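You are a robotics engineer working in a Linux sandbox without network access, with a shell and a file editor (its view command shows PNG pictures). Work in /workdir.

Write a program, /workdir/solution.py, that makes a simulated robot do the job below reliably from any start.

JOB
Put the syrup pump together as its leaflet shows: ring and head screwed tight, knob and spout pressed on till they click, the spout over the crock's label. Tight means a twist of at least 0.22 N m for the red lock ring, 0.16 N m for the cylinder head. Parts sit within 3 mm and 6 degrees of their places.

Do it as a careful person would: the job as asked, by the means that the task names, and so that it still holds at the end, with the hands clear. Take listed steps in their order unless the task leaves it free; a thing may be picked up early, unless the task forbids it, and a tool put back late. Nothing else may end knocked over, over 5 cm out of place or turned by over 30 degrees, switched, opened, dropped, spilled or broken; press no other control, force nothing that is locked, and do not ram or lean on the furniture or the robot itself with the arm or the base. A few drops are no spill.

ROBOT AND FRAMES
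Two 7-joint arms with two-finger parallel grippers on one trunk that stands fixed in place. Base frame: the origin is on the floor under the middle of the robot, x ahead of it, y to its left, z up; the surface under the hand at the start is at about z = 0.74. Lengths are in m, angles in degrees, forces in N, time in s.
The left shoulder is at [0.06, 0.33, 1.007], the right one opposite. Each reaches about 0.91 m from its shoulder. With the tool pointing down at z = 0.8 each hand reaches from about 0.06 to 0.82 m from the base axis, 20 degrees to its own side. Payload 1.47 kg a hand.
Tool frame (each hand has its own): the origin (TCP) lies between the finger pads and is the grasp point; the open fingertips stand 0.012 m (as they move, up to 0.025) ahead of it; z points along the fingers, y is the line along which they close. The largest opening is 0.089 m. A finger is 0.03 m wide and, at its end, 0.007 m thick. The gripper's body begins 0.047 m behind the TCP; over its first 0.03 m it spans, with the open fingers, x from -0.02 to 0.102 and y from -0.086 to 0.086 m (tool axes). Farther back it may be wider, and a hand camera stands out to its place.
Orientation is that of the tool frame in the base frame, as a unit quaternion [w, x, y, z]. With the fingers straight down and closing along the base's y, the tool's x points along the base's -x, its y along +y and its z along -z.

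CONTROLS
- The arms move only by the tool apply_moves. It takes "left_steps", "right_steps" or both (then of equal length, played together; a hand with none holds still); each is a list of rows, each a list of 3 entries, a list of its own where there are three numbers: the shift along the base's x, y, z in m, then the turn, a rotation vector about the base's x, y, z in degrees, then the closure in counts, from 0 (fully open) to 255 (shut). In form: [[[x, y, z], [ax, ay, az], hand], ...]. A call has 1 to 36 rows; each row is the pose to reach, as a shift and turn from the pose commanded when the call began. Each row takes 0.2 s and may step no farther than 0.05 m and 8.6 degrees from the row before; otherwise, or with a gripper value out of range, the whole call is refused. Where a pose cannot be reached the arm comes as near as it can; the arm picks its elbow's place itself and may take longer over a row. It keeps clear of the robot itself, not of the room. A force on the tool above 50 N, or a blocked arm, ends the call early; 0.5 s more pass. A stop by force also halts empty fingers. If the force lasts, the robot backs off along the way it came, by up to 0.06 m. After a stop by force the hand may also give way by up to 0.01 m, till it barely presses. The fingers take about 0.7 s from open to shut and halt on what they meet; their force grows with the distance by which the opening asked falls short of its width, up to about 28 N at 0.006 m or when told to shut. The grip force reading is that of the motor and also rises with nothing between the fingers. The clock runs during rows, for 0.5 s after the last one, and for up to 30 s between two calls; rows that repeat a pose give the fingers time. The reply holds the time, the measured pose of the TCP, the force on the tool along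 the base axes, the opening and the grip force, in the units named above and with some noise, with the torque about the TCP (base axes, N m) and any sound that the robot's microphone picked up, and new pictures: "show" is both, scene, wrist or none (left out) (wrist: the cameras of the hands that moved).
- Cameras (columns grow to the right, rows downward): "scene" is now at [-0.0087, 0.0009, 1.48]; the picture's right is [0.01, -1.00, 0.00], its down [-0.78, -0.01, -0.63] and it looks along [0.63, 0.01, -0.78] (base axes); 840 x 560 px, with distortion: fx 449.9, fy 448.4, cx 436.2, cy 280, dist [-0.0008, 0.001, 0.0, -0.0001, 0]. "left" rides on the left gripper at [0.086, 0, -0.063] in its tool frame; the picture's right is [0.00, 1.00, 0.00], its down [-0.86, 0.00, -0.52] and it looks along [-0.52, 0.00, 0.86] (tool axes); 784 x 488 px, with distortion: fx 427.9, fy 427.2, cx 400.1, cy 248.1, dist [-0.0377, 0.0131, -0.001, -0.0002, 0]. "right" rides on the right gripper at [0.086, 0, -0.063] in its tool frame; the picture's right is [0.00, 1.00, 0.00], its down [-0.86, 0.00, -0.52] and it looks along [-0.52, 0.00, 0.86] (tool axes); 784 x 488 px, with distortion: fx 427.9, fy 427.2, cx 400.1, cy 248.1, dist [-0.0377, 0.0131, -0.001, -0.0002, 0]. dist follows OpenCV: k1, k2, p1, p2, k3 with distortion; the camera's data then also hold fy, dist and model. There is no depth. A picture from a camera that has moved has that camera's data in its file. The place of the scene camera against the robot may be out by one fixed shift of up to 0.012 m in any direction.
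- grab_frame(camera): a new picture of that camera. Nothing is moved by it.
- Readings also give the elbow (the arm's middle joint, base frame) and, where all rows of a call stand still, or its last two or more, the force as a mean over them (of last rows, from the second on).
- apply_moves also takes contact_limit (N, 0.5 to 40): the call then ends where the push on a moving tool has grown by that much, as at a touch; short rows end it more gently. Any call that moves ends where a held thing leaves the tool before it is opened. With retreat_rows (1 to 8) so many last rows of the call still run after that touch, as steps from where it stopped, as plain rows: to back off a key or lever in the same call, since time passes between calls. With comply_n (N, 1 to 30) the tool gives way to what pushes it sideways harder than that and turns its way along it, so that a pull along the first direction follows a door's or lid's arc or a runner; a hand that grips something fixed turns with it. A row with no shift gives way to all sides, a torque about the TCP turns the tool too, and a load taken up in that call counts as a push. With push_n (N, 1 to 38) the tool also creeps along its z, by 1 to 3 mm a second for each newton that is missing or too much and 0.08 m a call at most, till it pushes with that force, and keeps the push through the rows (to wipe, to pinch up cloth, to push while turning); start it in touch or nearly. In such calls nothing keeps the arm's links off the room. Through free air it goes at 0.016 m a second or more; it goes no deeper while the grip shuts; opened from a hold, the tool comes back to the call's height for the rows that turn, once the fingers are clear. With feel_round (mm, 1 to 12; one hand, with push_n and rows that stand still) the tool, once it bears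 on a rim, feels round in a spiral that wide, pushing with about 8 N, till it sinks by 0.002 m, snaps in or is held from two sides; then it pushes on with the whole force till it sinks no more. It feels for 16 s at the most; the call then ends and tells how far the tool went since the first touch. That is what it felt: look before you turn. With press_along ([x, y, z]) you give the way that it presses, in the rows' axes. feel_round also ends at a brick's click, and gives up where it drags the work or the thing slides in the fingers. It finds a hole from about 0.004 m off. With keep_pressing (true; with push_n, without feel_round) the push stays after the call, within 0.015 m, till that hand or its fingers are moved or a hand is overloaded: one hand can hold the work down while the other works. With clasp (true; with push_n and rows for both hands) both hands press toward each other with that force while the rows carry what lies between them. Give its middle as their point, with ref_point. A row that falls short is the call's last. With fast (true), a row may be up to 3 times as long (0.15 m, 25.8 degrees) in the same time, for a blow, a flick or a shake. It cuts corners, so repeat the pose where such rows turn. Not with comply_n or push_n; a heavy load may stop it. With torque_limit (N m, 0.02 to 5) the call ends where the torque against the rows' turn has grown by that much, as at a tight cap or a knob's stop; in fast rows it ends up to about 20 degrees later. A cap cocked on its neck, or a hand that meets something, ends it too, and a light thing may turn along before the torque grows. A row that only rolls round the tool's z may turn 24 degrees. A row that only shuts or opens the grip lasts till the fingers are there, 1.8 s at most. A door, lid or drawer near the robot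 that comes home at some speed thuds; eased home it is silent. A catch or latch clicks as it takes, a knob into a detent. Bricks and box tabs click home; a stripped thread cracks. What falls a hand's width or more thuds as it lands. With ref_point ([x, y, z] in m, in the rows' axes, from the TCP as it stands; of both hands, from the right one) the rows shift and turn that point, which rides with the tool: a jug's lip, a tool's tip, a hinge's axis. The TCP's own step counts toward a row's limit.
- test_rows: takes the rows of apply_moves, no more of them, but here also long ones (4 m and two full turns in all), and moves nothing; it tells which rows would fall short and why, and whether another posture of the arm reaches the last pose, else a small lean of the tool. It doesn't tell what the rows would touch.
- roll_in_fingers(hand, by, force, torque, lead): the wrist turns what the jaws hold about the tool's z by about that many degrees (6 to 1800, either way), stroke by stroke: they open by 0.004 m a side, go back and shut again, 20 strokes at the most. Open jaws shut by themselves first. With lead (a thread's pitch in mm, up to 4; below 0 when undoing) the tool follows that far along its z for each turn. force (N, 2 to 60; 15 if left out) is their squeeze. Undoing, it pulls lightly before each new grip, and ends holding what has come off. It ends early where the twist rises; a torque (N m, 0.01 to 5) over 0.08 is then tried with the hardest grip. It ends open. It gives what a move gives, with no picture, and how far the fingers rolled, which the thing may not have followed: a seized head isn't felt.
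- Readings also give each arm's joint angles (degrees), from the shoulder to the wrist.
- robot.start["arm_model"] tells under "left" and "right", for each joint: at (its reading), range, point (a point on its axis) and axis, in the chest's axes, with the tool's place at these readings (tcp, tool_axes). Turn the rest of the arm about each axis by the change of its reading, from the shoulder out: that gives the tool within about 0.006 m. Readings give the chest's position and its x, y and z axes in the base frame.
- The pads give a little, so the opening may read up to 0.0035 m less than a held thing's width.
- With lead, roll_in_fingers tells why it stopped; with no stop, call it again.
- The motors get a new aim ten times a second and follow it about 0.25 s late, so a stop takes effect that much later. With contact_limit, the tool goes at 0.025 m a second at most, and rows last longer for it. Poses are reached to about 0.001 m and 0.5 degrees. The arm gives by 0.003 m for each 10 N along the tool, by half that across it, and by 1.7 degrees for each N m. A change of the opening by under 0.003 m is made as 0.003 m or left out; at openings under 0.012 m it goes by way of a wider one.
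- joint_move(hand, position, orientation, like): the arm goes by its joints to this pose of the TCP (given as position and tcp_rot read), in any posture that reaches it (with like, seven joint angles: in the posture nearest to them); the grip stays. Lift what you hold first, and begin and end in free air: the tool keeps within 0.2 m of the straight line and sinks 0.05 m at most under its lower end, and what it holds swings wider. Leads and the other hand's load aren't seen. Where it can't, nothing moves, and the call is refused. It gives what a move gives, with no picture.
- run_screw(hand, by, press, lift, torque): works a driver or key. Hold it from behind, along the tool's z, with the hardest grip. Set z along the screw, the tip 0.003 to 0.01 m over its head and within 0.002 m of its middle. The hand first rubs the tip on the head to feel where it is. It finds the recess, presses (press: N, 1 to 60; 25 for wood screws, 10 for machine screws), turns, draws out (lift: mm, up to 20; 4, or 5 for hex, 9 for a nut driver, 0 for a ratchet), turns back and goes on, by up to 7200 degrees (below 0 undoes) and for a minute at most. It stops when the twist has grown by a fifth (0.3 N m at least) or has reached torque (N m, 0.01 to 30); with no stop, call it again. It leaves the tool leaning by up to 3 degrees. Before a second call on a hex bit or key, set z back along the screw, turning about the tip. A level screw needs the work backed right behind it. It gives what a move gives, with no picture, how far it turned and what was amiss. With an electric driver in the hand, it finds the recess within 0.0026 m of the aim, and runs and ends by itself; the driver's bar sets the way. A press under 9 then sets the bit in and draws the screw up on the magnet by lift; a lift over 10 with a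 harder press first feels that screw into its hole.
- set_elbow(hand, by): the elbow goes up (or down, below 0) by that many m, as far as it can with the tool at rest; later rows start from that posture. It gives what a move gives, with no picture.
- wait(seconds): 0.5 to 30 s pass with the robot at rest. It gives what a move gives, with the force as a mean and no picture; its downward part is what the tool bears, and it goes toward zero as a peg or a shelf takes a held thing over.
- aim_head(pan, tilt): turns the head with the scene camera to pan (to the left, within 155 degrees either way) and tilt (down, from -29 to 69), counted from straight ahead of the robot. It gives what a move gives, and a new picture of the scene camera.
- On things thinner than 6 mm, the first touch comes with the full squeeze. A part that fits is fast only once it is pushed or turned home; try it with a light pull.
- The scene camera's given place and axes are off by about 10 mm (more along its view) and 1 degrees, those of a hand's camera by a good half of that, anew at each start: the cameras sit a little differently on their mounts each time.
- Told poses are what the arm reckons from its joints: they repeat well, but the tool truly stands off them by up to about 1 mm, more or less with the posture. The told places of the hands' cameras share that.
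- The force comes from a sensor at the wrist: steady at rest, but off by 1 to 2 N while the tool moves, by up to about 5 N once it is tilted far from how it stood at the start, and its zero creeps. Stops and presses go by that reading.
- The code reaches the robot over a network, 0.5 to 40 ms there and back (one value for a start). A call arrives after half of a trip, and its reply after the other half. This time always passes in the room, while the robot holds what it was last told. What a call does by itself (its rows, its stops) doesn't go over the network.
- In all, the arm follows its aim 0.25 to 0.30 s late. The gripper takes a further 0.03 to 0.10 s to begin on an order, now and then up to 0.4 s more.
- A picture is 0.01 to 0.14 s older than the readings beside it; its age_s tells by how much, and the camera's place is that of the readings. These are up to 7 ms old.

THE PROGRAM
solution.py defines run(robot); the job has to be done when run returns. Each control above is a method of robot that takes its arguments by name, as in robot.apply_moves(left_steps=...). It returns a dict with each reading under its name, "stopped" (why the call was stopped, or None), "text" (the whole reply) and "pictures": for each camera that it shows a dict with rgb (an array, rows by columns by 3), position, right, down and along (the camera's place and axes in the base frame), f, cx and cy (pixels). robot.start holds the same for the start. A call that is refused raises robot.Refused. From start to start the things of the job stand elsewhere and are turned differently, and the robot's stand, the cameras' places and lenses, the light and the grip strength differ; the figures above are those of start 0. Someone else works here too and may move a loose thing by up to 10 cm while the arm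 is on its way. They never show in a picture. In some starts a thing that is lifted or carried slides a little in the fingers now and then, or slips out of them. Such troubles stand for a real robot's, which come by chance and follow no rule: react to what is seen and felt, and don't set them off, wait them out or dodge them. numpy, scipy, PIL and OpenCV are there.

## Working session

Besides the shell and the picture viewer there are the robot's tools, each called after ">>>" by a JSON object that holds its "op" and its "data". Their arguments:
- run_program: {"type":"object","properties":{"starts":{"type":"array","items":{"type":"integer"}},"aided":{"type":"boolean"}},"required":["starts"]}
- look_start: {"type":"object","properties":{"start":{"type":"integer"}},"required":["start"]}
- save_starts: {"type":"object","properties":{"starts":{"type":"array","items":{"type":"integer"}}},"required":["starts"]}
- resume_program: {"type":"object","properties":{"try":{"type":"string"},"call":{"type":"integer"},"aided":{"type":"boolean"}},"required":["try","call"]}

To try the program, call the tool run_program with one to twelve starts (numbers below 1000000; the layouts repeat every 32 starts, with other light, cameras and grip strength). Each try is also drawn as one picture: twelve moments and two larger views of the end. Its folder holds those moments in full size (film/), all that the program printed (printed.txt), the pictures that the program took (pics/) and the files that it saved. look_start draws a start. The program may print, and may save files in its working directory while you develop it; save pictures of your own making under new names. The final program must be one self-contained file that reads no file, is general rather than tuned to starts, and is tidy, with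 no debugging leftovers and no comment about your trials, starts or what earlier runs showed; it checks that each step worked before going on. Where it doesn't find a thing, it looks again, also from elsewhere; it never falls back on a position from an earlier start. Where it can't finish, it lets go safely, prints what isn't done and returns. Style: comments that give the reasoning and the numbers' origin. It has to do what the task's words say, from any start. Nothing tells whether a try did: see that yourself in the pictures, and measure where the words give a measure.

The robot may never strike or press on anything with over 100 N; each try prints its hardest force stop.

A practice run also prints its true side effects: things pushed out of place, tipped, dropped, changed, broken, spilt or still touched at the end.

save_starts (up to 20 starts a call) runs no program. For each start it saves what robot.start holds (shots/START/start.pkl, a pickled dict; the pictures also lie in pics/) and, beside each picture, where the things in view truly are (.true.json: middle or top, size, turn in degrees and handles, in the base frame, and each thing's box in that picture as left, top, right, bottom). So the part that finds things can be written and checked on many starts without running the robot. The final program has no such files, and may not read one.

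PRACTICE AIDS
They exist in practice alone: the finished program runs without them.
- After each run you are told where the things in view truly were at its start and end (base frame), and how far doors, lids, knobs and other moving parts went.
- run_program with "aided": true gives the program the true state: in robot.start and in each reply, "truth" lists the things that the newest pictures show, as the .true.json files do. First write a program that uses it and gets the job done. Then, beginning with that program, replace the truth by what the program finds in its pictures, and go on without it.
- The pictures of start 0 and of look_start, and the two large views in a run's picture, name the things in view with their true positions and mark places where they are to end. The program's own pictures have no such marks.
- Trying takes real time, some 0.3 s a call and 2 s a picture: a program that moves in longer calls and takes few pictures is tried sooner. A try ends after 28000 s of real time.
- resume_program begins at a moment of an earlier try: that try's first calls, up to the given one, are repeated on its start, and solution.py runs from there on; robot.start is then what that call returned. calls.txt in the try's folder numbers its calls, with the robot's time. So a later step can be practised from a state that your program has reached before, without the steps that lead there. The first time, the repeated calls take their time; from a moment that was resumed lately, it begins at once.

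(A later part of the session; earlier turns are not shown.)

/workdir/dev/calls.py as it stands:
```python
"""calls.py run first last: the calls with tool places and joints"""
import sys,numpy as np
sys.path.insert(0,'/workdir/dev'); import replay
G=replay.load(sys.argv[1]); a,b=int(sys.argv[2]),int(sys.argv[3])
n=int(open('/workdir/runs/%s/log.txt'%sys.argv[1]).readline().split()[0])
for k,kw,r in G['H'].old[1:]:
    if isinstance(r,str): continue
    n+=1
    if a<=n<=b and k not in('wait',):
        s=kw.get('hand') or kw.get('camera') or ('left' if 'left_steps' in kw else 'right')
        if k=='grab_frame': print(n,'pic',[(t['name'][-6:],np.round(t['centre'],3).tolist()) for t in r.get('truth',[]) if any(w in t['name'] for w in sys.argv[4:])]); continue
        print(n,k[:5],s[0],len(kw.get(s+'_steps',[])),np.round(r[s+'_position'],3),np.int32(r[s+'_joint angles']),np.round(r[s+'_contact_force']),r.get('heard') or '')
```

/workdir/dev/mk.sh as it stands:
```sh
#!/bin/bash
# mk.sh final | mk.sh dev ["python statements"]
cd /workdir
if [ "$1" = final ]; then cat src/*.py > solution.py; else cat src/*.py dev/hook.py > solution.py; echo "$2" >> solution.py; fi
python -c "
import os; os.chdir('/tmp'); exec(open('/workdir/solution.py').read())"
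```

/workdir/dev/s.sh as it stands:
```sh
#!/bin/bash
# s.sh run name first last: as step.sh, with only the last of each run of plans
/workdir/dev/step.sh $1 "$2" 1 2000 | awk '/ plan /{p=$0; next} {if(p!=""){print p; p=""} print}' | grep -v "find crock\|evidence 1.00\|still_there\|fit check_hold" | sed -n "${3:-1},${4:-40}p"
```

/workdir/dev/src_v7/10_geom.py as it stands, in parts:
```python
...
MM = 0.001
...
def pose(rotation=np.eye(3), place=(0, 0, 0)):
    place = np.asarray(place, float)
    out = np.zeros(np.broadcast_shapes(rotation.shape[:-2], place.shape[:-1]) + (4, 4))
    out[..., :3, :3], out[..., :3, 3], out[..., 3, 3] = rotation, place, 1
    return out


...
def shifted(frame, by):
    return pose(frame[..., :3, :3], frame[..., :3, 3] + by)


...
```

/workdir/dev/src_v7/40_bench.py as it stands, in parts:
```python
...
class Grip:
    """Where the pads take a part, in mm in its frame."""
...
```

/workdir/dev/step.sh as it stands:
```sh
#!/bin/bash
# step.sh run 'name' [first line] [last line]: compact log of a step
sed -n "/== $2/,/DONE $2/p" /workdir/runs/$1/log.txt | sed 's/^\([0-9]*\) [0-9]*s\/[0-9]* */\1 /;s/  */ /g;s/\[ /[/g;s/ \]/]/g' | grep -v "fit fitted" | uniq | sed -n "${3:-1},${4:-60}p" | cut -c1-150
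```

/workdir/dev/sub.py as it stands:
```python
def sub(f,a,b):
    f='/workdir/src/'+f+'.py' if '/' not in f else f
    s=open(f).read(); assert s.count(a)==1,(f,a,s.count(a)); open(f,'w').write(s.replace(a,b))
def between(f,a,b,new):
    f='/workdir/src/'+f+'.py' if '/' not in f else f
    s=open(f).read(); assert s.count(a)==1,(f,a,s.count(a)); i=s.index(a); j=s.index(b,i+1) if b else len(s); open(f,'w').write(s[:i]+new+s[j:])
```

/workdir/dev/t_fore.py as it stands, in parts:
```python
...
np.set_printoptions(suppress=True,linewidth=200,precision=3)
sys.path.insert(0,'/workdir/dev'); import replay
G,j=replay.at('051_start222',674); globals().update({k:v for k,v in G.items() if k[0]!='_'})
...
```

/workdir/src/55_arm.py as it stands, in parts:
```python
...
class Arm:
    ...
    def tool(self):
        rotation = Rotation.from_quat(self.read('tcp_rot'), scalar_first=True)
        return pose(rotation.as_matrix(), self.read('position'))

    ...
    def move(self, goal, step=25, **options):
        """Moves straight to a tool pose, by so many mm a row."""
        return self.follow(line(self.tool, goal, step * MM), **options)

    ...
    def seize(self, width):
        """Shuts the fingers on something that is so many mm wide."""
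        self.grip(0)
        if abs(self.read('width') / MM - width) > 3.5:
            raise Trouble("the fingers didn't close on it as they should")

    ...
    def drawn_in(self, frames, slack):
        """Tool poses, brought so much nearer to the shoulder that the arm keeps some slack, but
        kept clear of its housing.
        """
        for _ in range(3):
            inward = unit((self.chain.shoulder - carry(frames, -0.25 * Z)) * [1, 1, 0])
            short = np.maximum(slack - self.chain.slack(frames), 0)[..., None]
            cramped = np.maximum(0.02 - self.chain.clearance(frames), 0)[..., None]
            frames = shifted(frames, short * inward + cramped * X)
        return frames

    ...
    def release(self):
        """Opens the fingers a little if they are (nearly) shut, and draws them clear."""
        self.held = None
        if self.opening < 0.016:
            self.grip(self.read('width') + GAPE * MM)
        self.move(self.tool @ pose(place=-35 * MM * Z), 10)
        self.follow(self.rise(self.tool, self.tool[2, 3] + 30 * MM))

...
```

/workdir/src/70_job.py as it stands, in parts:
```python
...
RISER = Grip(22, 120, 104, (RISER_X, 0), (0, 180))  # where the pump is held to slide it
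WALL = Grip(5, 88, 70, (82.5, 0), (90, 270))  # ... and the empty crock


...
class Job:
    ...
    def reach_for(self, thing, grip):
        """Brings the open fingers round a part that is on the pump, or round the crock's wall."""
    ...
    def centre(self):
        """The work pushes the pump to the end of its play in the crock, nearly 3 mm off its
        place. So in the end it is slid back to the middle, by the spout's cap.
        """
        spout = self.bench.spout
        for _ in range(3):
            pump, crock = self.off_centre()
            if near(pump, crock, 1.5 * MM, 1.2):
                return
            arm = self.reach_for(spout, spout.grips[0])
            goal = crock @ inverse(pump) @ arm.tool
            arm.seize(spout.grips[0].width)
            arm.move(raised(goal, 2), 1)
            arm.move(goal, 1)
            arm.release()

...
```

```bash
cd /workdir && export OMP_NUM_THREADS=1 OPENBLAS_NUM_THREADS=1; python dev/calls.py 052_start305 790 795; echo; dev/step.sh 052_start309 centring 1 40 | cut -c1-200; python dev/calls.py 052_start309 750 760; echo;  dev/s.sh 052_start310 spout 1 100 | cut -c1-170 | tail -32 | head -20; python dev/calls.py 052_start310 822 830
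```

```text
790 apply r 3 [0.438 0.253 0.834] [ 56  53   2  60  -4  64 -30] [0. 0. 1.] 
791 apply r 1 [0.438 0.253 0.833] [ 56  53   2  60  -4  64 -30] [0. 0. 1.] 
792 apply r 14 [0.393 0.181 1.1  ] [ 55  29   3  54  -4  93 -31] [0. 0. 1.] 
793 joint r 0 [0.392 0.293 1.101] [ 84  34 -10  69 -59  70  34] [-2.  1.  0.] 
794 apply r 15 [0.392 0.292 0.972] [ 84  39 -11  79 -63  62  49] [-2.  1. -0.] 
795 apply r 4 [0.392 0.292 0.972] [ 84  39 -11  79 -63  62  49] [-1.  1. -0.] 

730 == centring
748 fit off_centre m0.43 [-0. -0. -0.2] [-0.5 0.3 -1.5]
748 fit off_centre m0.62 [0. -0. 1.4] [1.3 -0.4 -1.5]
748 OFF seen [-1.8 0.6 0.] -1.6 ('pump body', [-2.0, 0.0, -1.0]) ('crock cover', [-2.0, -1.0, -1.0]) [0.564, 0.094, 0.79] -93.0
748 bearing w30 6.2 left pad[0. -0. 13.] pick hd86 ln22 place hd86 ln22
754 measure crock m0.31 [0.563 0.095 0.79] hd176.1 ln0.0 err[-0.7 0.8 -0.3] true hd177 ln0
754 find crock m0.31 [0.563 0.095 0.79] hd176.0 ln0.0 err[-1. 0.8 -0.4] true hd177 ln0
754 fit sight m0.56 [-0.2 0.3 -0.9] [-0.5 0.8 -1.3]
754 evidence 1.00
757 TROUBLE centring the arm didn't get there @ centre reach_for go
773 find crock m0.41 [0.564 0.094 0.789] hd175.6 ln0.0 err[-0.1 0.4 -0.6] true hd177 ln0
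773 == centring
789 fit off_centre m0.44 [-0. -0. -0.2] [-0.6 0.2 -1.3]
789 fit off_centre m0.63 [-0. -0. 1.4] [1. -0.5 -1.2]
789 OFF seen [-1.6 0.6 0.] -1.6 ('pump body', [-2.0, 0.0, -1.0]) ('crock cover', [-2.0, -1.0, -1.0]) [0.564, 0.094, 0.79] -93.0
789 bearing w30 6.1 left pad[-0. 0. 13.] pick hd-4 ln15 place hd-4 ln15
795 measure crock m0.38 [0.564 0.094 0.79] hd176.0 ln0.0 err[-0.5 -0.2 -0.3] true hd177 ln0
795 fit sight m0.59 [-0.1 0.2 -1.] [-0.2 1.6 -1.8]
795 evidence 1.00
799 fit still_there m0.50 [-0.2 -0.1 -0.6] [-0. 0.6 0.2]
800 touches reach_for False [0.2 -0.3 -0.3] [0.1 -0.5 0.6]
823 fit off_centre m0.44 [-0. -0. 1.2] [1. -0.9 -1.4]
823 fit off_centre m0.61 [-0. 0. 1.] [1.3 0.1 -1.3]
823 OFF seen [-0.3 -0.6 0.] 0.1 ('pump body', [-1.0, -1.0, 0.0]) ('crock cover', [-1.0, -2.0, 0.0]) [0.564, 0.094, 0.79] -93.0
823 == parking
825 END memory 384
751 pic []
752 apply l 11 [0.516 0.133 0.954] [ 17   2  -2 118  26  56  46] [-1.  2.  0.] 
754 pic []
755 apply l 1 [0.516 0.133 0.954] [ 17   2  -2 118  26  56  46] [-1.  2. -0.] 
756 apply l 6 [0.513 0.103 0.94 ] [ 20   5  -1 118  27  54  89] [-1.  2.  0.] 
757 apply l 1 [0.514 0.103 0.935] [ 20   5  -1 119  27  52  88] [-4.  4. 16.] 
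758 apply l 4 [0.513 0.117 0.957] [ 19   2  -2 118  26  56  88] [-1.  2.  0.] 
759 apply l 3 [0.514 0.116 0.986] [ 19   1  -2 115  24  60  90] [-1.  2. -0.] 
760 apply l 1 [0.514 0.116 0.986] [ 19   1  -2 115  24  60  90] [-1.  2.  0.] 

781 == spout
794 find spout m0.46 [0.478 0.05 0.751] hd119.3 ln108.0 err[-2. 0.2 -1.] true hd-60 ln108
794 find spout m0.46 [0.478 0.05 0.751] hd119.3 ln108.0 err[-2. 0.2 -0.9] true hd-60 ln108
794 plan w30 19.3 left pad[-9. -0. 22.] pick hd29 ln3 place hd-96 ln105
794 bearing w22 6.2 left pad[-0. 0. 13.] pick hd-6 ln15 place hd-6 ln15
794 plan w30 19.3 left pad[-9. -0. 22.] pick hd29 ln3 place hd-96 ln105
800 measure spout m0.51 [0.479 0.049 0.752] hd119.5 ln108.0 err[-1.3 -0.5 0.3] true hd-60 ln108
800 plan w30 18.7 left pad[-9. -0. 22.] pick hd30 ln3 place hd-96 ln105
805 touches take False [-0.7 0. -0.7] [0.2 0.3 -0.6]
807 taken w 0.0297 27.9
815 fit slid m0.42 [0.3 -4.3 0.3] [-0.8 0. 0.8]
815 hold [0.543 0.158 0.918] hd173.6 ln46.2 err[-0.8 -0.6 -1.4] true hd173 ln47
815 measure crock m0.48 [0.632 0.207 0.79] hd173.4 ln0.0 err[-0.3 2.6 0.4] true hd173 ln0
817 touches aim False [-0.3 0.8 0.2] [0.1 1.5 -0.6]
819 fit slid m0.52 [0.4 0.5 0.1] [-0.2 0. 0.5]
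819 hold [0.549 0.217 0.912] hd173.9 ln0.5 err[0.1 1.1 -1.3] true hd173 ln1
819 fit opening_for m0.42 [-0. 0. 0.] [-0.1 1.1 -0.1]
823 touches feel_into False [-0.1 0.4 -0.3] [0.1 1.4 -0.5]
824 touches put_on False [0.3 -0.3 -0.1] [0.1 1.4 -0.4]
826 STOP stopped in row 4 (left hand): the arm was blocked (hand on something outside); the commanded pose is now the measured one
822 apply l 1 [0.579 0.19  0.892] [ 58  72 -28  70 -56 112 130] [ 0.  1. -0.] 
823 apply l 10 [0.579 0.19  0.878] [ 58  74 -28  69 -56 111 131] [ 0.  1. -0.] 
824 apply l 2 [0.579 0.189 0.873] [ 57  74 -28  68 -55 111 131] [ 0.  1. -0.] 
825 apply l 1 [0.579 0.189 0.872] [ 57  75 -28  68 -55 111 131] [0. 2. 0.] 
826 apply l 4 [0.576 0.171 0.867] [ 58  77 -27  63 -54 114 130] [ 0.  1. -0.] 
827 apply l 4 [0.574 0.141 0.867] [ 57  83 -28  51 -54 118 125] [ 0.  1. -0.] 
828 apply l 3 [0.572 0.138 0.886] [ 59  79 -28  56 -55 117 125] [ 0.  1. -0.] 
829 apply l 1 [0.572 0.138 0.886] [ 59  79 -28  56 -55 117 125] [ 0.  1. -0.] 
830 apply l 13 [0.572 0.138 1.141] [ 67  51 -37  70 -68 116 107] [ 0.  2. -0.] 
```

```bash
cd /workdir && export OMP_NUM_THREADS=1 OPENBLAS_NUM_THREADS=1; cat > /tmp/e.py <<'E'
import sys; sys.path.insert(0,'/workdir/dev')
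from sub import *
sub('55_arm','''        self.move(self.tool @ pose(place=-35 * MM * Z), 10)
''','''        x, y, z = -35 * MM * self.tool[:3, 2]
        self.move(shifted(self.tool, [x, y, max(z, 0)]), 10)
''')
sub('70_job','''WALL = Grip(5, 88, 70, (82.5, 0), (90, 270))  # ... and the empty crock
''','''WALL = Grip(5, 88, 70, (82.5, 0), (90, 270))  # ... the empty crock
CAP = Grip(30, 11, -8, spins=(0, 180))  # ... and the finished pump, beside the spout's tube
''')
sub('70_job','''        spout = self.bench.spout
        for _ in range(3):
            pump, crock''','''        for _ in range(3):
            pump, crock''')
sub('70_job','self.reach_for(spout, spout.grips[0])','self.reach_for(self.bench.spout, CAP)')
sub('70_job','arm.seize(spout.grips[0].width)','arm.seize(CAP.width)')
E
python /tmp/e.py; grep -n "def shifted" -A3 src/10_geom.py; grep -n "def pose" -A6 src/10_geom.py; grep -n "grips\[" src/*.py; grep -c "straighten" runs/0[45]*/log.txt | grep -v ":0"
```

```text
59:def shifted(frame, by):
60-    return pose(frame[..., :3, :3], frame[..., :3, 3] + by)
61-
62-
41:def pose(rotation=np.eye(3), place=(0, 0, 0)):
42-    place = np.asarray(place, float)
43-    out = np.zeros(np.broadcast_shapes(rotation.shape[:-2], place.shape[:-1]) + (4, 4))
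44-    out[..., :3, :3], out[..., :3, 3], out[..., 3, 3] = rotation, place, 1
45-    return out
46-
47-
src/70_job.py:271:            plan.grip = grips[np.argmax(inside)]
src/70_job.py:462:        grip = part.grips[-1]
src/70_job.py:487:        grip = part.grips[0]
```

```bash
cd /workdir && dev/mk.sh dev && echo ok
```

```text
ok
```

>>> {"op": "run_program", "data": {"starts": [311,312,313,314,315,316,317,318,319,320,321,322], "aided": true}}

```text
start 311: the program ran to its end; ended at 1285 s after 765 calls; force stops 0; side effects: none; picture: runs/053_start311/film.png
truly, at the start (base frame, m): syrup crock middle [0.492, 0.12, 0.79], turned 102.0 degrees; pump body middle [0.492, 0.255, 0.804], turned -86.0 degrees; crock cover middle [0.523, 0.4, 0.748], turned -82.0 degrees; large valve ball middle [0.652, 0.001, 0.749], turned -6.0 degrees; small valve ball middle [0.355, 0.293, 0.746], turned 147.0 degrees; pump spring middle [0.303, -0.067, 0.775], turned -140.0 degrees; plunger middle [0.323, 0.082, 0.787], turned -175.0 degrees; portion collar middle [0.332, 0.002, 0.754], turned -10.0 degrees; red lock ring middle [0.306, 0.161, 0.746], turned 104.0 degrees; cylinder head middle [0.378, 0.363, 0.748], turned -9.0 degrees; pump knob middle [0.504, -0.175, 0.761], turned 2.0 degrees; pump spout middle [0.696, -0.157, 0.752], turned 81.0 degrees; black roller middle [0.525, -0.255, 0.765], turned -90.0 degrees; drying board middle [0.465, -0.08, 0.754], turned -90.0 degrees; red roller middle [0.525, -0.317, 0.765], turned -90.0 degrees; roller cradle middle [0.525, -0.348, 0.755], turned -90.0 degrees
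truly, at the end (base frame, m): syrup crock middle [0.491, 0.118, 0.79], turned 102.0 degrees; pump body middle [0.489, 0.118, 0.81], turned 103.0 degrees; crock cover middle [0.489, 0.117, 0.848], turned 104.0 degrees; plunger middle [0.45, 0.109, 0.887], turned 78.0 degrees; portion collar middle [0.45, 0.109, 0.898], turned 37.0 degrees; portion collar middle [0.45, 0.109, 0.886], turned -21.0 degrees; red lock ring middle [0.45, 0.108, 0.849], turned -163.0 degrees; cylinder head middle [0.45, 0.108, 0.872], turned 172.0 degrees; pump knob middle [0.45, 0.109, 0.937], turned 124.0 degrees; pump spout middle [0.57, 0.134, 0.885], turned 99.0 degrees; brass thumb nut middle [0.33, -0.492, 0.748], turned -90.0 degrees; brass thumb nut middle [0.33, -0.554, 0.748], turned -90.0 degrees; green nozzle cap middle [0.33, -0.616, 0.75], turned -90.0 degrees; batter nozzle middle [0.33, -0.685, 0.769], turned -90.0 degrees; roller frame middle [0.475, -0.61, 0.806], turned -90.0 degrees; crumb pan middle [0.35, -0.35, 0.749], turned -90.0 degrees
The pump is together.

start 312: the program ran to its end; ended at 1288 s after 808 calls; force stops 0; side effects: none; picture: runs/053_start312/film.png
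truly, at the start (base frame, m): syrup crock middle [0.57, 0.16, 0.79], turned -90.0 degrees; pump body middle [0.579, 0.291, 0.804], turned -93.0 degrees; crock cover middle [0.655, 0.456, 0.748], turned 72.0 degrees; large valve ball middle [0.416, 0.138, 0.749], turned 139.0 degrees; small valve ball middle [0.429, 0.272, 0.746], turned 46.0 degrees; pump spring middle [0.43, 0.202, 0.775], turned 164.0 degrees; plunger middle [0.674, -0.136, 0.795], turned -159.0 degrees; portion collar middle [0.423, 0.319, 0.746], turned 90.0 degrees; portion collar middle [0.392, 0.034, 0.746], turned 22.0 degrees; red lock ring middle [0.739, 0.268, 0.746], turned 177.0 degrees; cylinder head middle [0.399, 0.399, 0.748], turned -111.0 degrees; pump knob middle [0.552, -0.079, 0.761], turned 2.0 degrees; pump spout middle [0.721, 0.054, 0.752], turned 44.0 degrees; drying board middle [0.563, -0.04, 0.754], turned -92.0 degrees; crumb pan middle [0.45, -0.3, 0.749], turned -90.0 degrees; black roller middle [0.625, -0.205, 0.765], turned -90.0 degrees
truly, at the end (base frame, m): syrup crock middle [0.57, 0.158, 0.79], turned -91.0 degrees; pump body middle [0.57, 0.158, 0.81], turned -91.0 degrees; crock cover middle [0.57, 0.158, 0.848], turned -91.0 degrees; plunger middle [0.61, 0.156, 0.887], turned -135.0 degrees; portion collar middle [0.611, 0.156, 0.898], turned -104.0 degrees; portion collar middle [0.611, 0.157, 0.886], turned 106.0 degrees; red lock ring middle [0.61, 0.157, 0.849], turned -17.0 degrees; cylinder head middle [0.61, 0.157, 0.872], turned 126.0 degrees; pump knob middle [0.61, 0.156, 0.937], turned -51.0 degrees; pump spout middle [0.488, 0.159, 0.885], turned -90.0 degrees; brass thumb nut middle [0.43, -0.504, 0.748], turned -90.0 degrees; brass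 thumb nut middle [0.43, -0.442, 0.748], turned -90.0 degrees; green nozzle cap middle [0.43, -0.566, 0.75], turned -90.0 degrees; batter nozzle middle [0.43, -0.635, 0.769], turned -90.0 degrees; nozzle holder middle [0.43, -0.635, 0.753], turned -90.0 degrees; roller frame middle [0.575, -0.56, 0.806], turned -90.0 degrees
The pump is together.

start 313: the program ran to its end; ended at 1271 s after 805 calls; force stops 0; side effects: none; picture: runs/053_start313/film.png
truly, at the start (base frame, m): syrup crock middle [0.622, 0.059, 0.79], turned -100.0 degrees; pump body middle [0.644, 0.2, 0.804], turned -91.0 degrees; crock cover middle [0.714, 0.352, 0.748], turned -107.0 degrees; large valve ball middle [0.728, -0.247, 0.749], turned 21.0 degrees; small valve ball middle [0.789, 0.079, 0.746], turned -140.0 degrees; pump spring middle [0.74, -0.089, 0.783], turned 56.0 degrees; plunger middle [0.664, -0.075, 0.795], turned 80.0 degrees; portion collar middle [0.526, -0.109, 0.754], turned -14.0 degrees; portion collar middle [0.892, -0.117, 0.746], turned 95.0 degrees; red lock ring middle [0.479, 0.138, 0.746], turned 105.0 degrees; cylinder head middle [0.464, 0.264, 0.748], turned 158.0 degrees; pump knob middle [0.486, 0.023, 0.753], turned -121.0 degrees; pump spout middle [0.591, -0.195, 0.775], turned -90.0 degrees; crumb pan middle [0.5, -0.4, 0.749], turned -90.0 degrees; drying board middle [0.615, -0.13, 0.754], turned -90.0 degrees; black roller middle [0.675, -0.305, 0.765], turned -90.0 degrees
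truly, at the end (base frame, m): syrup crock middle [0.587, 0.085, 0.79], turned -101.0 degrees; pump body middle [0.587, 0.086, 0.81], turned -101.0 degrees; crock cover middle [0.588, 0.086, 0.848], turned -101.0 degrees; small valve ball middle [0.538, 0.096, 0.859], turned -48.0 degrees; plunger middle [0.626, 0.078, 0.887], turned 7.0 degrees; portion collar middle [0.627, 0.078, 0.898], turned 88.0 degrees; portion collar middle [0.627, 0.078, 0.886], turned 121.0 degrees; red lock ring middle [0.626, 0.078, 0.849], turned -57.0 degrees; cylinder head middle [0.626, 0.078, 0.872], turned -18.0 degrees; pump knob middle [0.626, 0.078, 0.937], turned -114.0 degrees; pump spout middle [0.506, 0.102, 0.885], turned -101.0 degrees; brass thumb nut middle [0.48, -0.542, 0.748], turned -90.0 degrees; brass thumb nut middle [0.48, -0.604, 0.748], turned -90.0 degrees; crumb pan middle [0.5, -0.4, 0.749], turned -90.0 degrees; green nozzle cap middle [0.48, -0.666, 0.75], turned -90.0 degrees; batter nozzle middle [0.48, -0.735, 0.769], turned -90.0 degrees
The pump is together.

start 314: the program ran to its end; ended at 1579 s after 941 calls; force stops 1, the hardest at 50 N; side effects: none; picture: runs/053_start314/film.png
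truly, at the start (base frame, m): syrup crock middle [0.61, 0.05, 0.79], turned -98.0 degrees; pump body middle [0.685, 0.192, 0.804], turned 77.0 degrees; crock cover middle [0.542, 0.327, 0.748], turned -87.0 degrees; large valve ball middle [0.492, -0.009, 0.749], turned -16.0 degrees; small valve ball middle [0.723, -0.046, 0.754], turned -148.0 degrees; pump spring middle [0.445, -0.144, 0.775], turned -162.0 degrees; plunger middle [0.708, -0.216, 0.795], turned 32.0 degrees; portion collar middle [0.65, -0.194, 0.754], turned -60.0 degrees; portion collar middle [0.702, -0.143, 0.754], turned -42.0 degrees; red lock ring middle [0.511, 0.174, 0.746], turned 176.0 degrees; cylinder head middle [0.469, 0.08, 0.748], turned -107.0 degrees; pump knob middle [0.526, -0.268, 0.753], turned -1.0 degrees; pump spout middle [0.428, -0.035, 0.752], turned -4.0 degrees; drying board middle [0.615, -0.13, 0.754], turned -90.0 degrees; crumb pan middle [0.5, -0.4, 0.749], turned -90.0 degrees; black roller middle [0.675, -0.305, 0.765], turned -90.0 degrees
truly, at the end (base frame, m): syrup crock middle [0.609, 0.048, 0.79], turned -99.0 degrees; pump body middle [0.61, 0.048, 0.81], turned -98.0 degrees; crock cover middle [0.609, 0.048, 0.848], turned -99.0 degrees; plunger middle [0.649, 0.043, 0.887], turned 91.0 degrees; portion collar middle [0.65, 0.042, 0.898], turned -18.0 degrees; portion collar middle [0.65, 0.043, 0.886], turned -107.0 degrees; red lock ring middle [0.65, 0.043, 0.849], turned 146.0 degrees; cylinder head middle [0.65, 0.043, 0.872], turned 149.0 degrees; pump knob middle [0.649, 0.043, 0.937], turned 113.0 degrees; pump spout middle [0.529, 0.06, 0.885], turned -98.0 degrees; brass thumb nut middle [0.48, -0.542, 0.748], turned -90.0 degrees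; brass thumb nut middle [0.48, -0.604, 0.748], turned -90.0 degrees; crumb pan middle [0.5, -0.4, 0.749], turned -90.0 degrees; green nozzle cap middle [0.48, -0.666, 0.75], turned -90.0 degrees; batter nozzle middle [0.48, -0.735, 0.769], turned -90.0 degrees; nozzle holder middle [0.48, -0.735, 0.753], turned -90.0 degrees
knob: stopped in row 6 (left hand): the force on the tool passed its limit at 50 N (the readings are from after the stop); the commanded pose is now the measured one
The pump is together.

start 315: the program ran to its end; ended at 1276 s after 829 calls; force stops 0; side effects: none; picture: runs/053_start315/film.png
truly, at the start (base frame, m): syrup crock middle [0.694, -0.036, 0.79], turned -98.0 degrees; pump body middle [0.63, 0.095, 0.804], turned -93.0 degrees; crock cover middle [0.693, 0.225, 0.748], turned -93.0 degrees; large valve ball middle [0.561, -0.097, 0.749], turned 162.0 degrees; small valve ball middle [0.489, -0.066, 0.746], turned -169.0 degrees; pump spring middle [0.64, -0.368, 0.774], turned -88.0 degrees; plunger middle [0.634, -0.17, 0.795], turned -124.0 degrees; portion collar middle [0.546, -0.021, 0.746], turned 142.0 degrees; portion collar middle [0.431, -0.127, 0.746], turned -112.0 degrees; red lock ring middle [0.482, 0.113, 0.746], turned 135.0 degrees; cylinder head middle [0.509, 0.278, 0.748], turned 64.0 degrees; pump knob middle [0.613, -0.239, 0.761], turned 115.0 degrees; pump spout middle [0.591, -0.295, 0.775], turned -90.0 degrees; drying board middle [0.615, -0.23, 0.754], turned -90.0 degrees; crumb pan middle [0.5, -0.5, 0.749], turned -90.0 degrees; black roller middle [0.675, -0.406, 0.765], turned -90.0 degrees
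truly, at the end (base frame, m): syrup crock middle [0.694, -0.033, 0.79], turned -99.0 degrees; pump body middle [0.695, -0.033, 0.81], turned -100.0 degrees; crock cover middle [0.695, -0.033, 0.848], turned -99.0 degrees; plunger middle [0.734, -0.041, 0.887], turned 136.0 degrees; portion collar middle [0.734, -0.04, 0.898], turned -139.0 degrees; portion collar middle [0.734, -0.04, 0.886], turned -69.0 degrees; red lock ring middle [0.734, -0.041, 0.849], turned 129.0 degrees; cylinder head middle [0.734, -0.041, 0.872], turned 22.0 degrees; pump knob middle [0.734, -0.041, 0.937], turned -144.0 degrees; pump spout middle [0.614, -0.019, 0.885], turned -99.0 degrees; crumb pan middle [0.5, -0.5, 0.749], turned -90.0 degrees; brass thumb nut middle [0.48, -0.642, 0.748], turned -90.0 degrees; black thumb nut middle [0.615, 0.612, 0.822], turned -90.0 degrees; brass thumb nut middle [0.48, -0.704, 0.748], turned -90.0 degrees
The pump is together.

start 316: the program ran to its end; ended at 1424 s after 934 calls; force stops 0; side effects: none; picture: runs/053_start316/film.png
truly, at the start (base frame, m): syrup crock middle [0.68, 0.002, 0.79], turned 98.0 degrees; pump body middle [0.632, 0.143, 0.804], turned -90.0 degrees; crock cover middle [0.71, 0.268, 0.748], turned -92.0 degrees; large valve ball middle [0.531, -0.041, 0.749], turned 92.0 degrees; small valve ball middle [0.534, -0.149, 0.754], turned 1.0 degrees; pump spring middle [0.468, -0.035, 0.775], turned -55.0 degrees; plunger middle [0.634, -0.119, 0.795], turned 168.0 degrees; portion collar middle [0.836, -0.263, 0.746], turned 89.0 degrees; portion collar middle [0.459, -0.263, 0.746], turned 172.0 degrees; red lock ring middle [0.486, 0.048, 0.746], turned -118.0 degrees; cylinder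 head middle [0.566, 0.241, 0.748], turned 90.0 degrees; pump knob middle [0.897, -0.149, 0.753], turned -159.0 degrees; pump spout middle [0.591, -0.245, 0.775], turned -90.0 degrees; drying board middle [0.615, -0.18, 0.754], turned -90.0 degrees; crumb pan middle [0.5, -0.45, 0.749], turned -90.0 degrees; black roller middle [0.675, -0.355, 0.765], turned -90.0 degrees
truly, at the end (base frame, m): syrup crock middle [0.681, 0.002, 0.79], turned 98.0 degrees; pump body middle [0.68, 0.0, 0.81], turned 98.0 degrees; crock cover middle [0.68, 0.0, 0.848], turned 98.0 degrees; small valve ball middle [0.731, 0.006, 0.859], turned 12.0 degrees; plunger middle [0.641, -0.006, 0.887], turned 139.0 degrees; portion collar middle [0.641, -0.006, 0.886], turned 94.0 degrees; portion collar middle [0.642, -0.006, 0.898], turned 141.0 degrees; red lock ring middle [0.641, -0.006, 0.849], turned 177.0 degrees; cylinder head middle [0.641, -0.006, 0.872], turned 94.0 degrees; pump knob middle [0.641, -0.006, 0.937], turned -150.0 degrees; pump spout middle [0.762, 0.011, 0.885], turned 99.0 degrees; brass thumb nut middle [0.48, -0.592, 0.748], turned -90.0 degrees; crumb pan middle [0.5, -0.45, 0.749], turned -90.0 degrees; brass thumb nut middle [0.48, -0.654, 0.748], turned -90.0 degrees; green nozzle cap middle [0.48, -0.716, 0.75], turned -90.0 degrees; black thumb nut middle [0.615, 0.662, 0.822], turned -90.0 degrees
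centring: no hand can get at it
centring: no hand can get at it
centring: no hand can get at it
centring: no hand can get at it
centring: no hand can get at it
centring: no hand can get at it
centring: no hand can get at it
The pump is together.

start 317: the program ran to its end; ended at 1275 s after 835 calls; force stops 0; side effects: none; picture: runs/053_start317/film.png
truly, at the start (base frame, m): syrup crock middle [0.668, 0.002, 0.79], turned -86.0 degrees; pump body middle [0.563, 0.132, 0.804], turned -95.0 degrees; crock cover middle [0.636, 0.281, 0.748], turned -104.0 degrees; large valve ball middle [0.513, 0.013, 0.749], turned -97.0 degrees; small valve ball middle [0.698, -0.115, 0.754], turned 125.0 degrees; pump spring middle [0.69, -0.212, 0.783], turned 0.0 degrees; plunger middle [0.482, -0.32, 0.787], turned 21.0 degrees; portion collar middle [0.451, 0.148, 0.746], turned -7.0 degrees; portion collar middle [0.51, -0.076, 0.752], turned -76.0 degrees; red lock ring middle [0.423, -0.019, 0.746], turned 126.0 degrees; cylinder head middle [0.453, 0.292, 0.748], turned -29.0 degrees; pump knob middle [0.713, -0.292, 0.757], turned -98.0 degrees; pump spout middle [0.376, -0.131, 0.752], turned 17.0 degrees; drying board middle [0.565, -0.18, 0.754], turned -90.0 degrees; crumb pan middle [0.45, -0.45, 0.749], turned -90.0 degrees; black roller middle [0.625, -0.355, 0.765], turned -90.0 degrees
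truly, at the end (base frame, m): syrup crock middle [0.666, 0.003, 0.79], turned -88.0 degrees; pump body middle [0.668, 0.004, 0.81], turned -88.0 degrees; crock cover middle [0.667, 0.004, 0.848], turned -88.0 degrees; large valve ball middle [0.708, 0.005, 0.771], turned -111.0 degrees; small valve ball middle [0.618, 0.003, 0.859], turned 20.0 degrees; plunger middle [0.708, 0.005, 0.887], turned -41.0 degrees; portion collar middle [0.708, 0.006, 0.898], turned -133.0 degrees; portion collar middle [0.708, 0.005, 0.886], turned -91.0 degrees; red lock ring middle [0.708, 0.005, 0.849], turned 24.0 degrees; cylinder head middle [0.708, 0.005, 0.872], turned -54.0 degrees; pump knob middle [0.708, 0.005, 0.937], turned -14.0 degrees; pump spout middle [0.585, 0.002, 0.885], turned -89.0 degrees; brass thumb nut middle [0.43, -0.592, 0.748], turned -90.0 degrees; crumb pan middle [0.45, -0.45, 0.749], turned -90.0 degrees; brass thumb nut middle [0.43, -0.654, 0.748], turned -90.0 degrees; black thumb nut middle [0.565, 0.662, 0.822], turned -90.0 degrees
The pump is together.

start 318: the program ran to its end; ended at 1384 s after 841 calls; force stops 0; side effects: none; picture: runs/053_start318/film.png
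truly, at the start (base frame, m): syrup crock middle [0.57, 0.11, 0.79], turned -90.0 degrees; pump body middle [0.581, 0.226, 0.804], turned -91.0 degrees; crock cover middle [0.645, 0.387, 0.748], turned -89.0 degrees; large valve ball middle [0.385, 0.177, 0.749], turned 38.0 degrees; pump spring middle [0.408, -0.184, 0.754], turned 92.0 degrees; plunger middle [0.522, -0.19, 0.795], turned -35.0 degrees; portion collar middle [0.599, -0.01, 0.754], turned 144.0 degrees; portion collar middle [0.599, -0.075, 0.754], turned -166.0 degrees; red lock ring middle [0.386, -0.096, 0.746], turned 162.0 degrees; cylinder head middle [0.48, 0.389, 0.748], turned -45.0 degrees; pump knob middle [0.723, 0.03, 0.76], turned 2.0 degrees; pump spout middle [0.416, 0.087, 0.752], turned 98.0 degrees; drying board middle [0.577, -0.098, 0.754], turned -89.0 degrees; crumb pan middle [0.45, -0.35, 0.749], turned -90.0 degrees; black roller middle [0.625, -0.255, 0.765], turned -90.0 degrees; red roller middle [0.625, -0.317, 0.765], turned -90.0 degrees
truly, at the end (base frame, m): syrup crock middle [0.583, 0.227, 0.79], turned -78.0 degrees; pump body middle [0.583, 0.226, 0.81], turned -78.0 degrees; crock cover middle [0.583, 0.226, 0.848], turned -78.0 degrees; plunger middle [0.623, 0.234, 0.887], turned 22.0 degrees; portion collar middle [0.622, 0.235, 0.886], turned 88.0 degrees; portion collar middle [0.622, 0.233, 0.898], turned 115.0 degrees; red lock ring middle [0.622, 0.235, 0.849], turned -80.0 degrees; cylinder head middle [0.622, 0.235, 0.872], turned -85.0 degrees; pump knob middle [0.623, 0.234, 0.937], turned -55.0 degrees; pump spout middle [0.503, 0.21, 0.885], turned -78.0 degrees; brass thumb nut middle [0.43, -0.492, 0.748], turned -90.0 degrees; brass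 thumb nut middle [0.43, -0.554, 0.748], turned -90.0 degrees; green nozzle cap middle [0.43, -0.616, 0.75], turned -90.0 degrees; batter nozzle middle [0.43, -0.685, 0.769], turned -90.0 degrees; crumb pan middle [0.45, -0.35, 0.749], turned -90.0 degrees; nozzle holder middle [0.43, -0.685, 0.753], turned -90.0 degrees
The pump is together.

start 319: the program ran to its end; ended at 1219 s after 774 calls; force stops 0; side effects: none; picture: runs/053_start319/film.png
truly, at the start (base frame, m): syrup crock middle [0.444, 0.15, 0.79], turned 82.0 degrees; pump body middle [0.526, 0.291, 0.804], turned -77.0 degrees; crock cover middle [0.558, 0.459, 0.748], turned -98.0 degrees; large valve ball middle [0.346, -0.081, 0.749], turned 176.0 degrees; small valve ball middle [0.711, -0.01, 0.746], turned 163.0 degrees; pump spring middle [0.572, 0.106, 0.775], turned -36.0 degrees; plunger middle [0.35, 0.039, 0.787], turned 60.0 degrees; portion collar middle [0.677, 0.247, 0.746], turned -46.0 degrees; portion collar middle [0.552, 0.04, 0.754], turned -105.0 degrees; red lock ring middle [0.363, 0.268, 0.746], turned -104.0 degrees; cylinder head middle [0.369, 0.451, 0.748], turned 47.0 degrees; pump knob middle [0.694, 0.142, 0.753], turned 117.0 degrees; pump spout middle [0.491, -0.095, 0.775], turned -90.0 degrees; black roller middle [0.575, -0.205, 0.765], turned -90.0 degrees; drying board middle [0.515, -0.03, 0.754], turned -90.0 degrees; red roller middle [0.575, -0.267, 0.765], turned -90.0 degrees
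truly, at the end (base frame, m): syrup crock middle [0.444, 0.15, 0.79], turned 82.0 degrees; pump body middle [0.444, 0.149, 0.81], turned 81.0 degrees; crock cover middle [0.444, 0.15, 0.848], turned 81.0 degrees; plunger middle [0.405, 0.155, 0.887], turned -30.0 degrees; portion collar middle [0.405, 0.155, 0.898], turned 81.0 degrees; portion collar middle [0.405, 0.155, 0.886], turned -93.0 degrees; red lock ring middle [0.405, 0.155, 0.849], turned 151.0 degrees; cylinder head middle [0.405, 0.155, 0.872], turned 133.0 degrees; pump knob middle [0.405, 0.155, 0.937], turned 170.0 degrees; pump spout middle [0.525, 0.134, 0.885], turned 77.0 degrees; brass thumb nut middle [0.38, -0.504, 0.748], turned -90.0 degrees; green nozzle cap middle [0.38, -0.566, 0.75], turned -90.0 degrees; brass thumb nut middle [0.38, -0.442, 0.748], turned -90.0 degrees; batter nozzle middle [0.38, -0.635, 0.769], turned -90.0 degrees; nozzle holder middle [0.38, -0.635, 0.753], turned -90.0 degrees; roller frame middle [0.525, -0.56, 0.806], turned -90.0 degrees
The pump is together.

start 320: the program ran to its end; ended at 1298 s after 811 calls; force stops 0; side effects: none; picture: runs/053_start320/film.png
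truly, at the start (base frame, m): syrup crock middle [0.62, 0.049, 0.79], turned -91.0 degrees; pump body middle [0.591, 0.204, 0.804], turned -170.0 degrees; crock cover middle [0.727, 0.363, 0.748], turned 93.0 degrees; large valve ball middle [0.442, -0.09, 0.749], turned -80.0 degrees; small valve ball middle [0.662, -0.032, 0.754], turned -93.0 degrees; pump spring middle [0.693, 0.202, 0.775], turned -16.0 degrees; plunger middle [0.512, -0.048, 0.796], turned 54.0 degrees; portion collar middle [0.752, 0.01, 0.746], turned -135.0 degrees; portion collar middle [0.712, -0.224, 0.754], turned 59.0 degrees; red lock ring middle [0.467, 0.219, 0.746], turned 107.0 degrees; cylinder head middle [0.461, 0.059, 0.748], turned -23.0 degrees; pump knob middle [0.574, -0.099, 0.761], turned 107.0 degrees; pump spout middle [0.535, -0.257, 0.751], turned -162.0 degrees; crumb pan middle [0.5, -0.4, 0.749], turned -90.0 degrees; drying board middle [0.615, -0.13, 0.754], turned -90.0 degrees; black roller middle [0.675, -0.305, 0.765], turned -90.0 degrees
truly, at the end (base frame, m): syrup crock middle [0.586, 0.074, 0.79], turned -93.0 degrees; pump body middle [0.586, 0.074, 0.81], turned -92.0 degrees; crock cover middle [0.586, 0.073, 0.848], turned -92.0 degrees; plunger middle [0.626, 0.072, 0.887], turned 126.0 degrees; portion collar middle [0.627, 0.073, 0.898], turned -131.0 degrees; portion collar middle [0.627, 0.072, 0.886], turned 167.0 degrees; red lock ring middle [0.626, 0.072, 0.849], turned -173.0 degrees; cylinder head middle [0.626, 0.072, 0.872], turned -120.0 degrees; pump knob middle [0.626, 0.072, 0.937], turned 95.0 degrees; pump spout middle [0.504, 0.077, 0.885], turned -92.0 degrees; brass thumb nut middle [0.48, -0.542, 0.748], turned -90.0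 degrees; brass thumb nut middle [0.48, -0.604, 0.748], turned -90.0 degrees; crumb pan middle [0.5, -0.4, 0.749], turned -90.0 degrees; green nozzle cap middle [0.48, -0.666, 0.75], turned -90.0 degrees; batter nozzle middle [0.48, -0.735, 0.769], turned -90.0 degrees; nozzle holder middle [0.48, -0.735, 0.753], turned -90.0 degrees
The pump is together.

start 321: the program ran to its end; ended at 1388 s after 870 calls; force stops 0; side effects: none; picture: runs/053_start321/film.png
truly, at the start (base frame, m): syrup crock middle [0.54, -0.002, 0.79], turned -81.0 degrees; pump body middle [0.473, 0.159, 0.804], turned -97.0 degrees; crock cover middle [0.645, 0.323, 0.748], turned 85.0 degrees; large valve ball middle [0.441, -0.214, 0.757], turned -90.0 degrees; small valve ball middle [0.527, -0.252, 0.754], turned 162.0 degrees; pump spring middle [0.71, -0.037, 0.775], turned -35.0 degrees; plunger middle [0.677, -0.167, 0.795], turned 88.0 degrees; portion collar middle [0.603, -0.265, 0.754], turned 158.0 degrees; portion collar middle [0.489, -0.14, 0.754], turned -114.0 degrees; red lock ring middle [0.387, 0.026, 0.746], turned -19.0 degrees; cylinder head middle [0.427, 0.306, 0.748], turned -114.0 degrees; pump knob middle [0.69, 0.087, 0.753], turned 70.0 degrees; pump spout middle [0.366, -0.123, 0.752], turned 3.0 degrees; black roller middle [0.625, -0.355, 0.765], turned -90.0 degrees; red roller middle [0.625, -0.417, 0.765], turned -90.0 degrees; drying board middle [0.565, -0.18, 0.754], turned -90.0 degrees
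truly, at the end (base frame, m): syrup crock middle [0.541, -0.003, 0.79], turned -82.0 degrees; pump body middle [0.542, -0.003, 0.81], turned -81.0 degrees; crock cover middle [0.541, -0.004, 0.848], turned -82.0 degrees; small valve ball middle [0.493, -0.01, 0.859], turned 126.0 degrees; plunger middle [0.581, 0.003, 0.887], turned -147.0 degrees; portion collar middle [0.582, 0.002, 0.898], turned 110.0 degrees; portion collar middle [0.581, 0.003, 0.886], turned 101.0 degrees; red lock ring middle [0.581, 0.003, 0.849], turned 8.0 degrees; cylinder head middle [0.581, 0.003, 0.872], turned -48.0 degrees; pump knob middle [0.581, 0.003, 0.937], turned 45.0 degrees; pump spout middle [0.46, -0.015, 0.885], turned -81.0 degrees; brass thumb nut middle [0.43, -0.592, 0.748], turned -90.0 degrees; crumb pan middle [0.45, -0.45, 0.749], turned -90.0 degrees; brass thumb nut middle [0.43, -0.654, 0.748], turned -90.0 degrees; black thumb nut middle [0.565, 0.662, 0.822], turned -90.0 degrees; green nozzle cap middle [0.43, -0.716, 0.75], turned -90.0 degrees
collar: it slipped out of the fingers
The pump is together.

start 322: the program ran to its end; ended at 1461 s after 853 calls; force stops 0; side effects: none; picture: runs/053_start322/film.png
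truly, at the start (base frame, m): syrup crock middle [0.518, -0.029, 0.79], turned -92.0 degrees; pump body middle [0.622, 0.1, 0.804], turned -91.0 degrees; crock cover middle [0.569, 0.25, 0.748], turned -75.0 degrees; large valve ball middle [0.666, 0.005, 0.749], turned 122.0 degrees; small valve ball middle [0.336, -0.163, 0.746], turned 23.0 degrees; pump spring middle [0.488, -0.287, 0.783], turned 176.0 degrees; plunger middle [0.439, -0.316, 0.795], turned 90.0 degrees; portion collar middle [0.357, -0.083, 0.746], turned -176.0 degrees; portion collar middle [0.607, -0.222, 0.754], turned 145.0 degrees; red lock ring middle [0.381, 0.094, 0.746], turned 27.0 degrees; cylinder head middle [0.384, 0.237, 0.748], turned 34.0 degrees; pump knob middle [0.372, -0.017, 0.753], turned 126.0 degrees; pump spout middle [0.686, -0.113, 0.752], turned 14.0 degrees; drying board middle [0.515, -0.23, 0.754], turned -90.0 degrees
truly, at the end (base frame, m): syrup crock middle [0.518, -0.026, 0.79], turned -91.0 degrees; pump body middle [0.518, -0.026, 0.81], turned -91.0 degrees; crock cover middle [0.517, -0.026, 0.848], turned -92.0 degrees; large valve ball middle [0.558, -0.027, 0.771], turned 109.0 degrees; small valve ball middle [0.469, -0.026, 0.859], turned -175.0 degrees; plunger middle [0.558, -0.027, 0.887], turned -66.0 degrees; portion collar middle [0.558, -0.027, 0.898], turned 131.0 degrees; portion collar middle [0.558, -0.027, 0.886], turned 24.0 degrees; red lock ring middle [0.558, -0.027, 0.849], turned 127.0 degrees; cylinder head middle [0.558, -0.027, 0.872], turned -129.0 degrees; pump knob middle [0.558, -0.027, 0.937], turned -146.0 degrees; pump spout middle [0.436, -0.025, 0.885], turned -91.0 degrees; black thumb nut middle [0.515,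 0.612, 0.822], turned -90.0 degrees; crumb pan middle [0.4, -0.5, 0.749], turned -90.0 degrees; brass thumb nut middle [0.38, -0.642, 0.748], turned -90.0 degrees; brass thumb nut middle [0.38, -0.704, 0.748], turned -90.0 degrees
The pump is together.
```

```bash
cd /workdir && export OMP_NUM_THREADS=1 OPENBLAS_NUM_THREADS=1; dev/s.sh 053_start314 knob 1 40 | cut -c1-200; echo; dev/s.sh 053_start319 spout 1 40 | cut -c1-170; cat dev/ends.py | head -30
```

```text
619 == knob
619 plan w40 2.8 right pad[0. -0. 17.] pick hd-86 ln15 place hd50 ln15
627 measure knob m0.47 [0.526 -0.269 0.753] hd103.0 ln0.0 err[-0. -0.8 0.4] true hd-91 ln0
627 plan w40 2.5 right pad[0. 0. 12.] pick hd-92 ln15 place hd20 ln15
632 touches take False [0.5 -0.3 0.2] [-0.3 -1.3 0.4]
634 taken w 0.0396 27.7
641 fit slid m0.53 [-0.5 0.3 -0.1] [-1.3 0. 0.5]
641 hold [0.63 0.031 1.026] hd-151.6 ln10.6 err[0.1 -0.6 -0.4] true hd60 ln10
641 measure crock m0.39 [0.611 0.048 0.79] hd169.4 ln0.0 err[1.7 0. 0.1] true hd171 ln0
643 touches aim False [0.2 0.5 -0.2] [-0.5 -1.3 -0.3]
645 fit slid m0.44 [0.2 -0.3 0.] [0. -0. 0.]
645 hold [0.65 0.041 0.958] hd169.2 ln0.0 err[0.2 -0.1 -0.8] true hd20 ln1
645 fit opening_for m0.48 [0.1 0.7 -0.] [2.4 0. -0.]
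649 touches feel_into False [-0.2 0.1 2.9] [-1.3 -1.8 3.8]
651 touches put_on True [0.7 0.1 13.6] [-1. -0.5 2.]
654 bearing w0 3.8 left pad[-5. 0. 21.] pick hd-26 ln7 place hd-26 ln7
662 measure crock m0.31 [0.61 0.047 0.79] hd169.4 ln0.0 err[1.5 -0.5 -0.3] true hd171 ln0
662 fit sight m0.59 [-0.1 1.9 0.] [3.4 1.2 -2.7]
667 touches reach_for False [-0.3 -0.7 -0.6] [0. 0.3 0.1]
668 push 14 [0.655 0.039 0.977] [-3.4 1.4 13.9]
669 push 20 [0.654 0.039 0.976] [-3.4 1.1 19.3]
670 STOP stopped in row 6 (left hand): the force on the tool passed its limit at 50 N (the readings are from after the stop); the commanded pose is no
670 HEARD snap
670 TROUBLE knob stopped in row 6 (left hand): the force on the tool passed its limit at 50 N (the readings are from after the stop); the commanded po
810 == knob
818 measure crock m0.47 [0.611 0.048 0.79] hd169.7 ln0.0 err[2. -0.2 -0.1] true hd171 ln0
818 fit sight m0.57 [0.6 1.7 0.] [-0.2 0.3 -0.4]
818 evidence 0.96
818 DONE knob [0.65 0.041 0.936] hd169.7 ln0.0 err[0.3 -0.4 -0.5] true hd21 ln0

656 == spout
656 plan w12 2.8 left pad[0. 0. 15.] pick hd180 ln2 place hd-9 ln0
663 measure spout m0.48 [0.492 -0.095 0.773] hd-179.9 ln3.0 err[0.8 0.3 -2.] true hd-180 ln3
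663 plan w12 2.5 left pad[0. 0. 15.] pick hd-180 ln3 place hd-9 ln0
668 touches take False [-0.1 0.1 -0.2] [-1. -0.4 0.9]
670 taken w 0.0116 27.9
678 fit slid m0.63 [0. -0.7 -0.1] [0.7 -0.1 0.1]
678 hold [0.489 0.133 0.981] hd31.6 ln0.8 err[0.6 -0.3 -0.7] true hd32 ln0
678 measure crock m0.38 [0.445 0.149 0.79] hd-8.9 ln0.0 err[0.5 -0.9 -0.] true hd-8 ln0
680 touches aim False [-0.5 0.1 -0.2] [-1.2 -0.5 0.2]
682 fit slid m0.47 [0. 0.2 0.] [0.1 0. -0.3]
682 hold [0.526 0.136 0.912] hd-9.1 ln0.4 err[0.8 -0.2 -1.] true hd-9 ln1
682 fit opening_for m0.37 [-0. 0. 0.] [-0.1 -0.6 -0.]
686 touches feel_into False [0.3 0.2 -0.] [-1. -0.2 0.4]
687 touches put_on False [0.2 0.1 -0.2] [-1.2 -0.7 0.8]
690 bearing w12 0.7 left pad[0. 0. 15.] pick hd-9 ln0 place hd-9 ln0
697 measure crock m0.40 [0.444 0.15 0.79] hd-8.5 ln0.0 err[0.1 -0.4 -0.4] true hd-8 ln0
697 fit sight m0.33 [-1.6 2.8 -0.7] [2.2 -1.2 -0.7]
702 touches reach_for False [-0.1 -0.1 -0.4] [-1.1 -0.4 1.1]
706 push 14 [0.506 0.139 0.909] [-4.8 1.6 15.2]
707 HEARD snap
707 push 20 [0.506 0.138 0.909] [-3.3 1.5 19.6]
708 STOP stopped in row 2 (left hand): the held thing left the tool; the commanded pose is now the measured one
718 measure crock m0.36 [0.445 0.149 0.789] hd-7.0 ln0.0 err[0.9 -1. -0.5] true hd-8 ln0
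718 fit sight m0.32 [-0.3 0.2 -1.] [0. -1.6 -1.4]
718 DONE spout [0.526 0.139 0.884] hd-7.0 ln0.0 err[0.5 4. -0.9] true hd-12 ln0
"""ends.py glob: the last true offsets of body and cover in the crock's frame"""
import sys,glob,pickle,numpy as np
np.set_printoptions(suppress=True,precision=1)
for d in sorted(glob.glob('/workdir/runs/'+sys.argv[1])):
    T=None; first=None
    try:
        with open(d+'/rec.pkl','rb') as f:
            while True:
                k,kw,r=pickle.load(f)
                if k=='grab_frame':
                    t={x['name']:x for x in r['truth']}
                    if all(n in t for n in('syrup crock','pump body','crock cover')) and t['crock cover']['centre'][2]>.84 and t['crock cover']['centre'][2]<.85: T=t; first=first or t
    except EOFError: pass
    def off(T,n,m='syrup crock'):
        c=T[m]; a=np.radians(c['yaw']-90); v=np.subtract(T[n]['centre'],c['centre'])[:2]*1e3
        return np.r_[v@[np.cos(a),np.sin(a)],v@[-np.sin(a),np.cos(a)],np.hypot(*v),T[n]['yaw']-c['yaw']]
    print(d[-12:],'first',off(first,'pump body'),'body',off(T,'pump body'),'cover',off(T,'crock cover'),'cover-body',off(T,'crock cover','pump body'))
print(T['pump body'])
```

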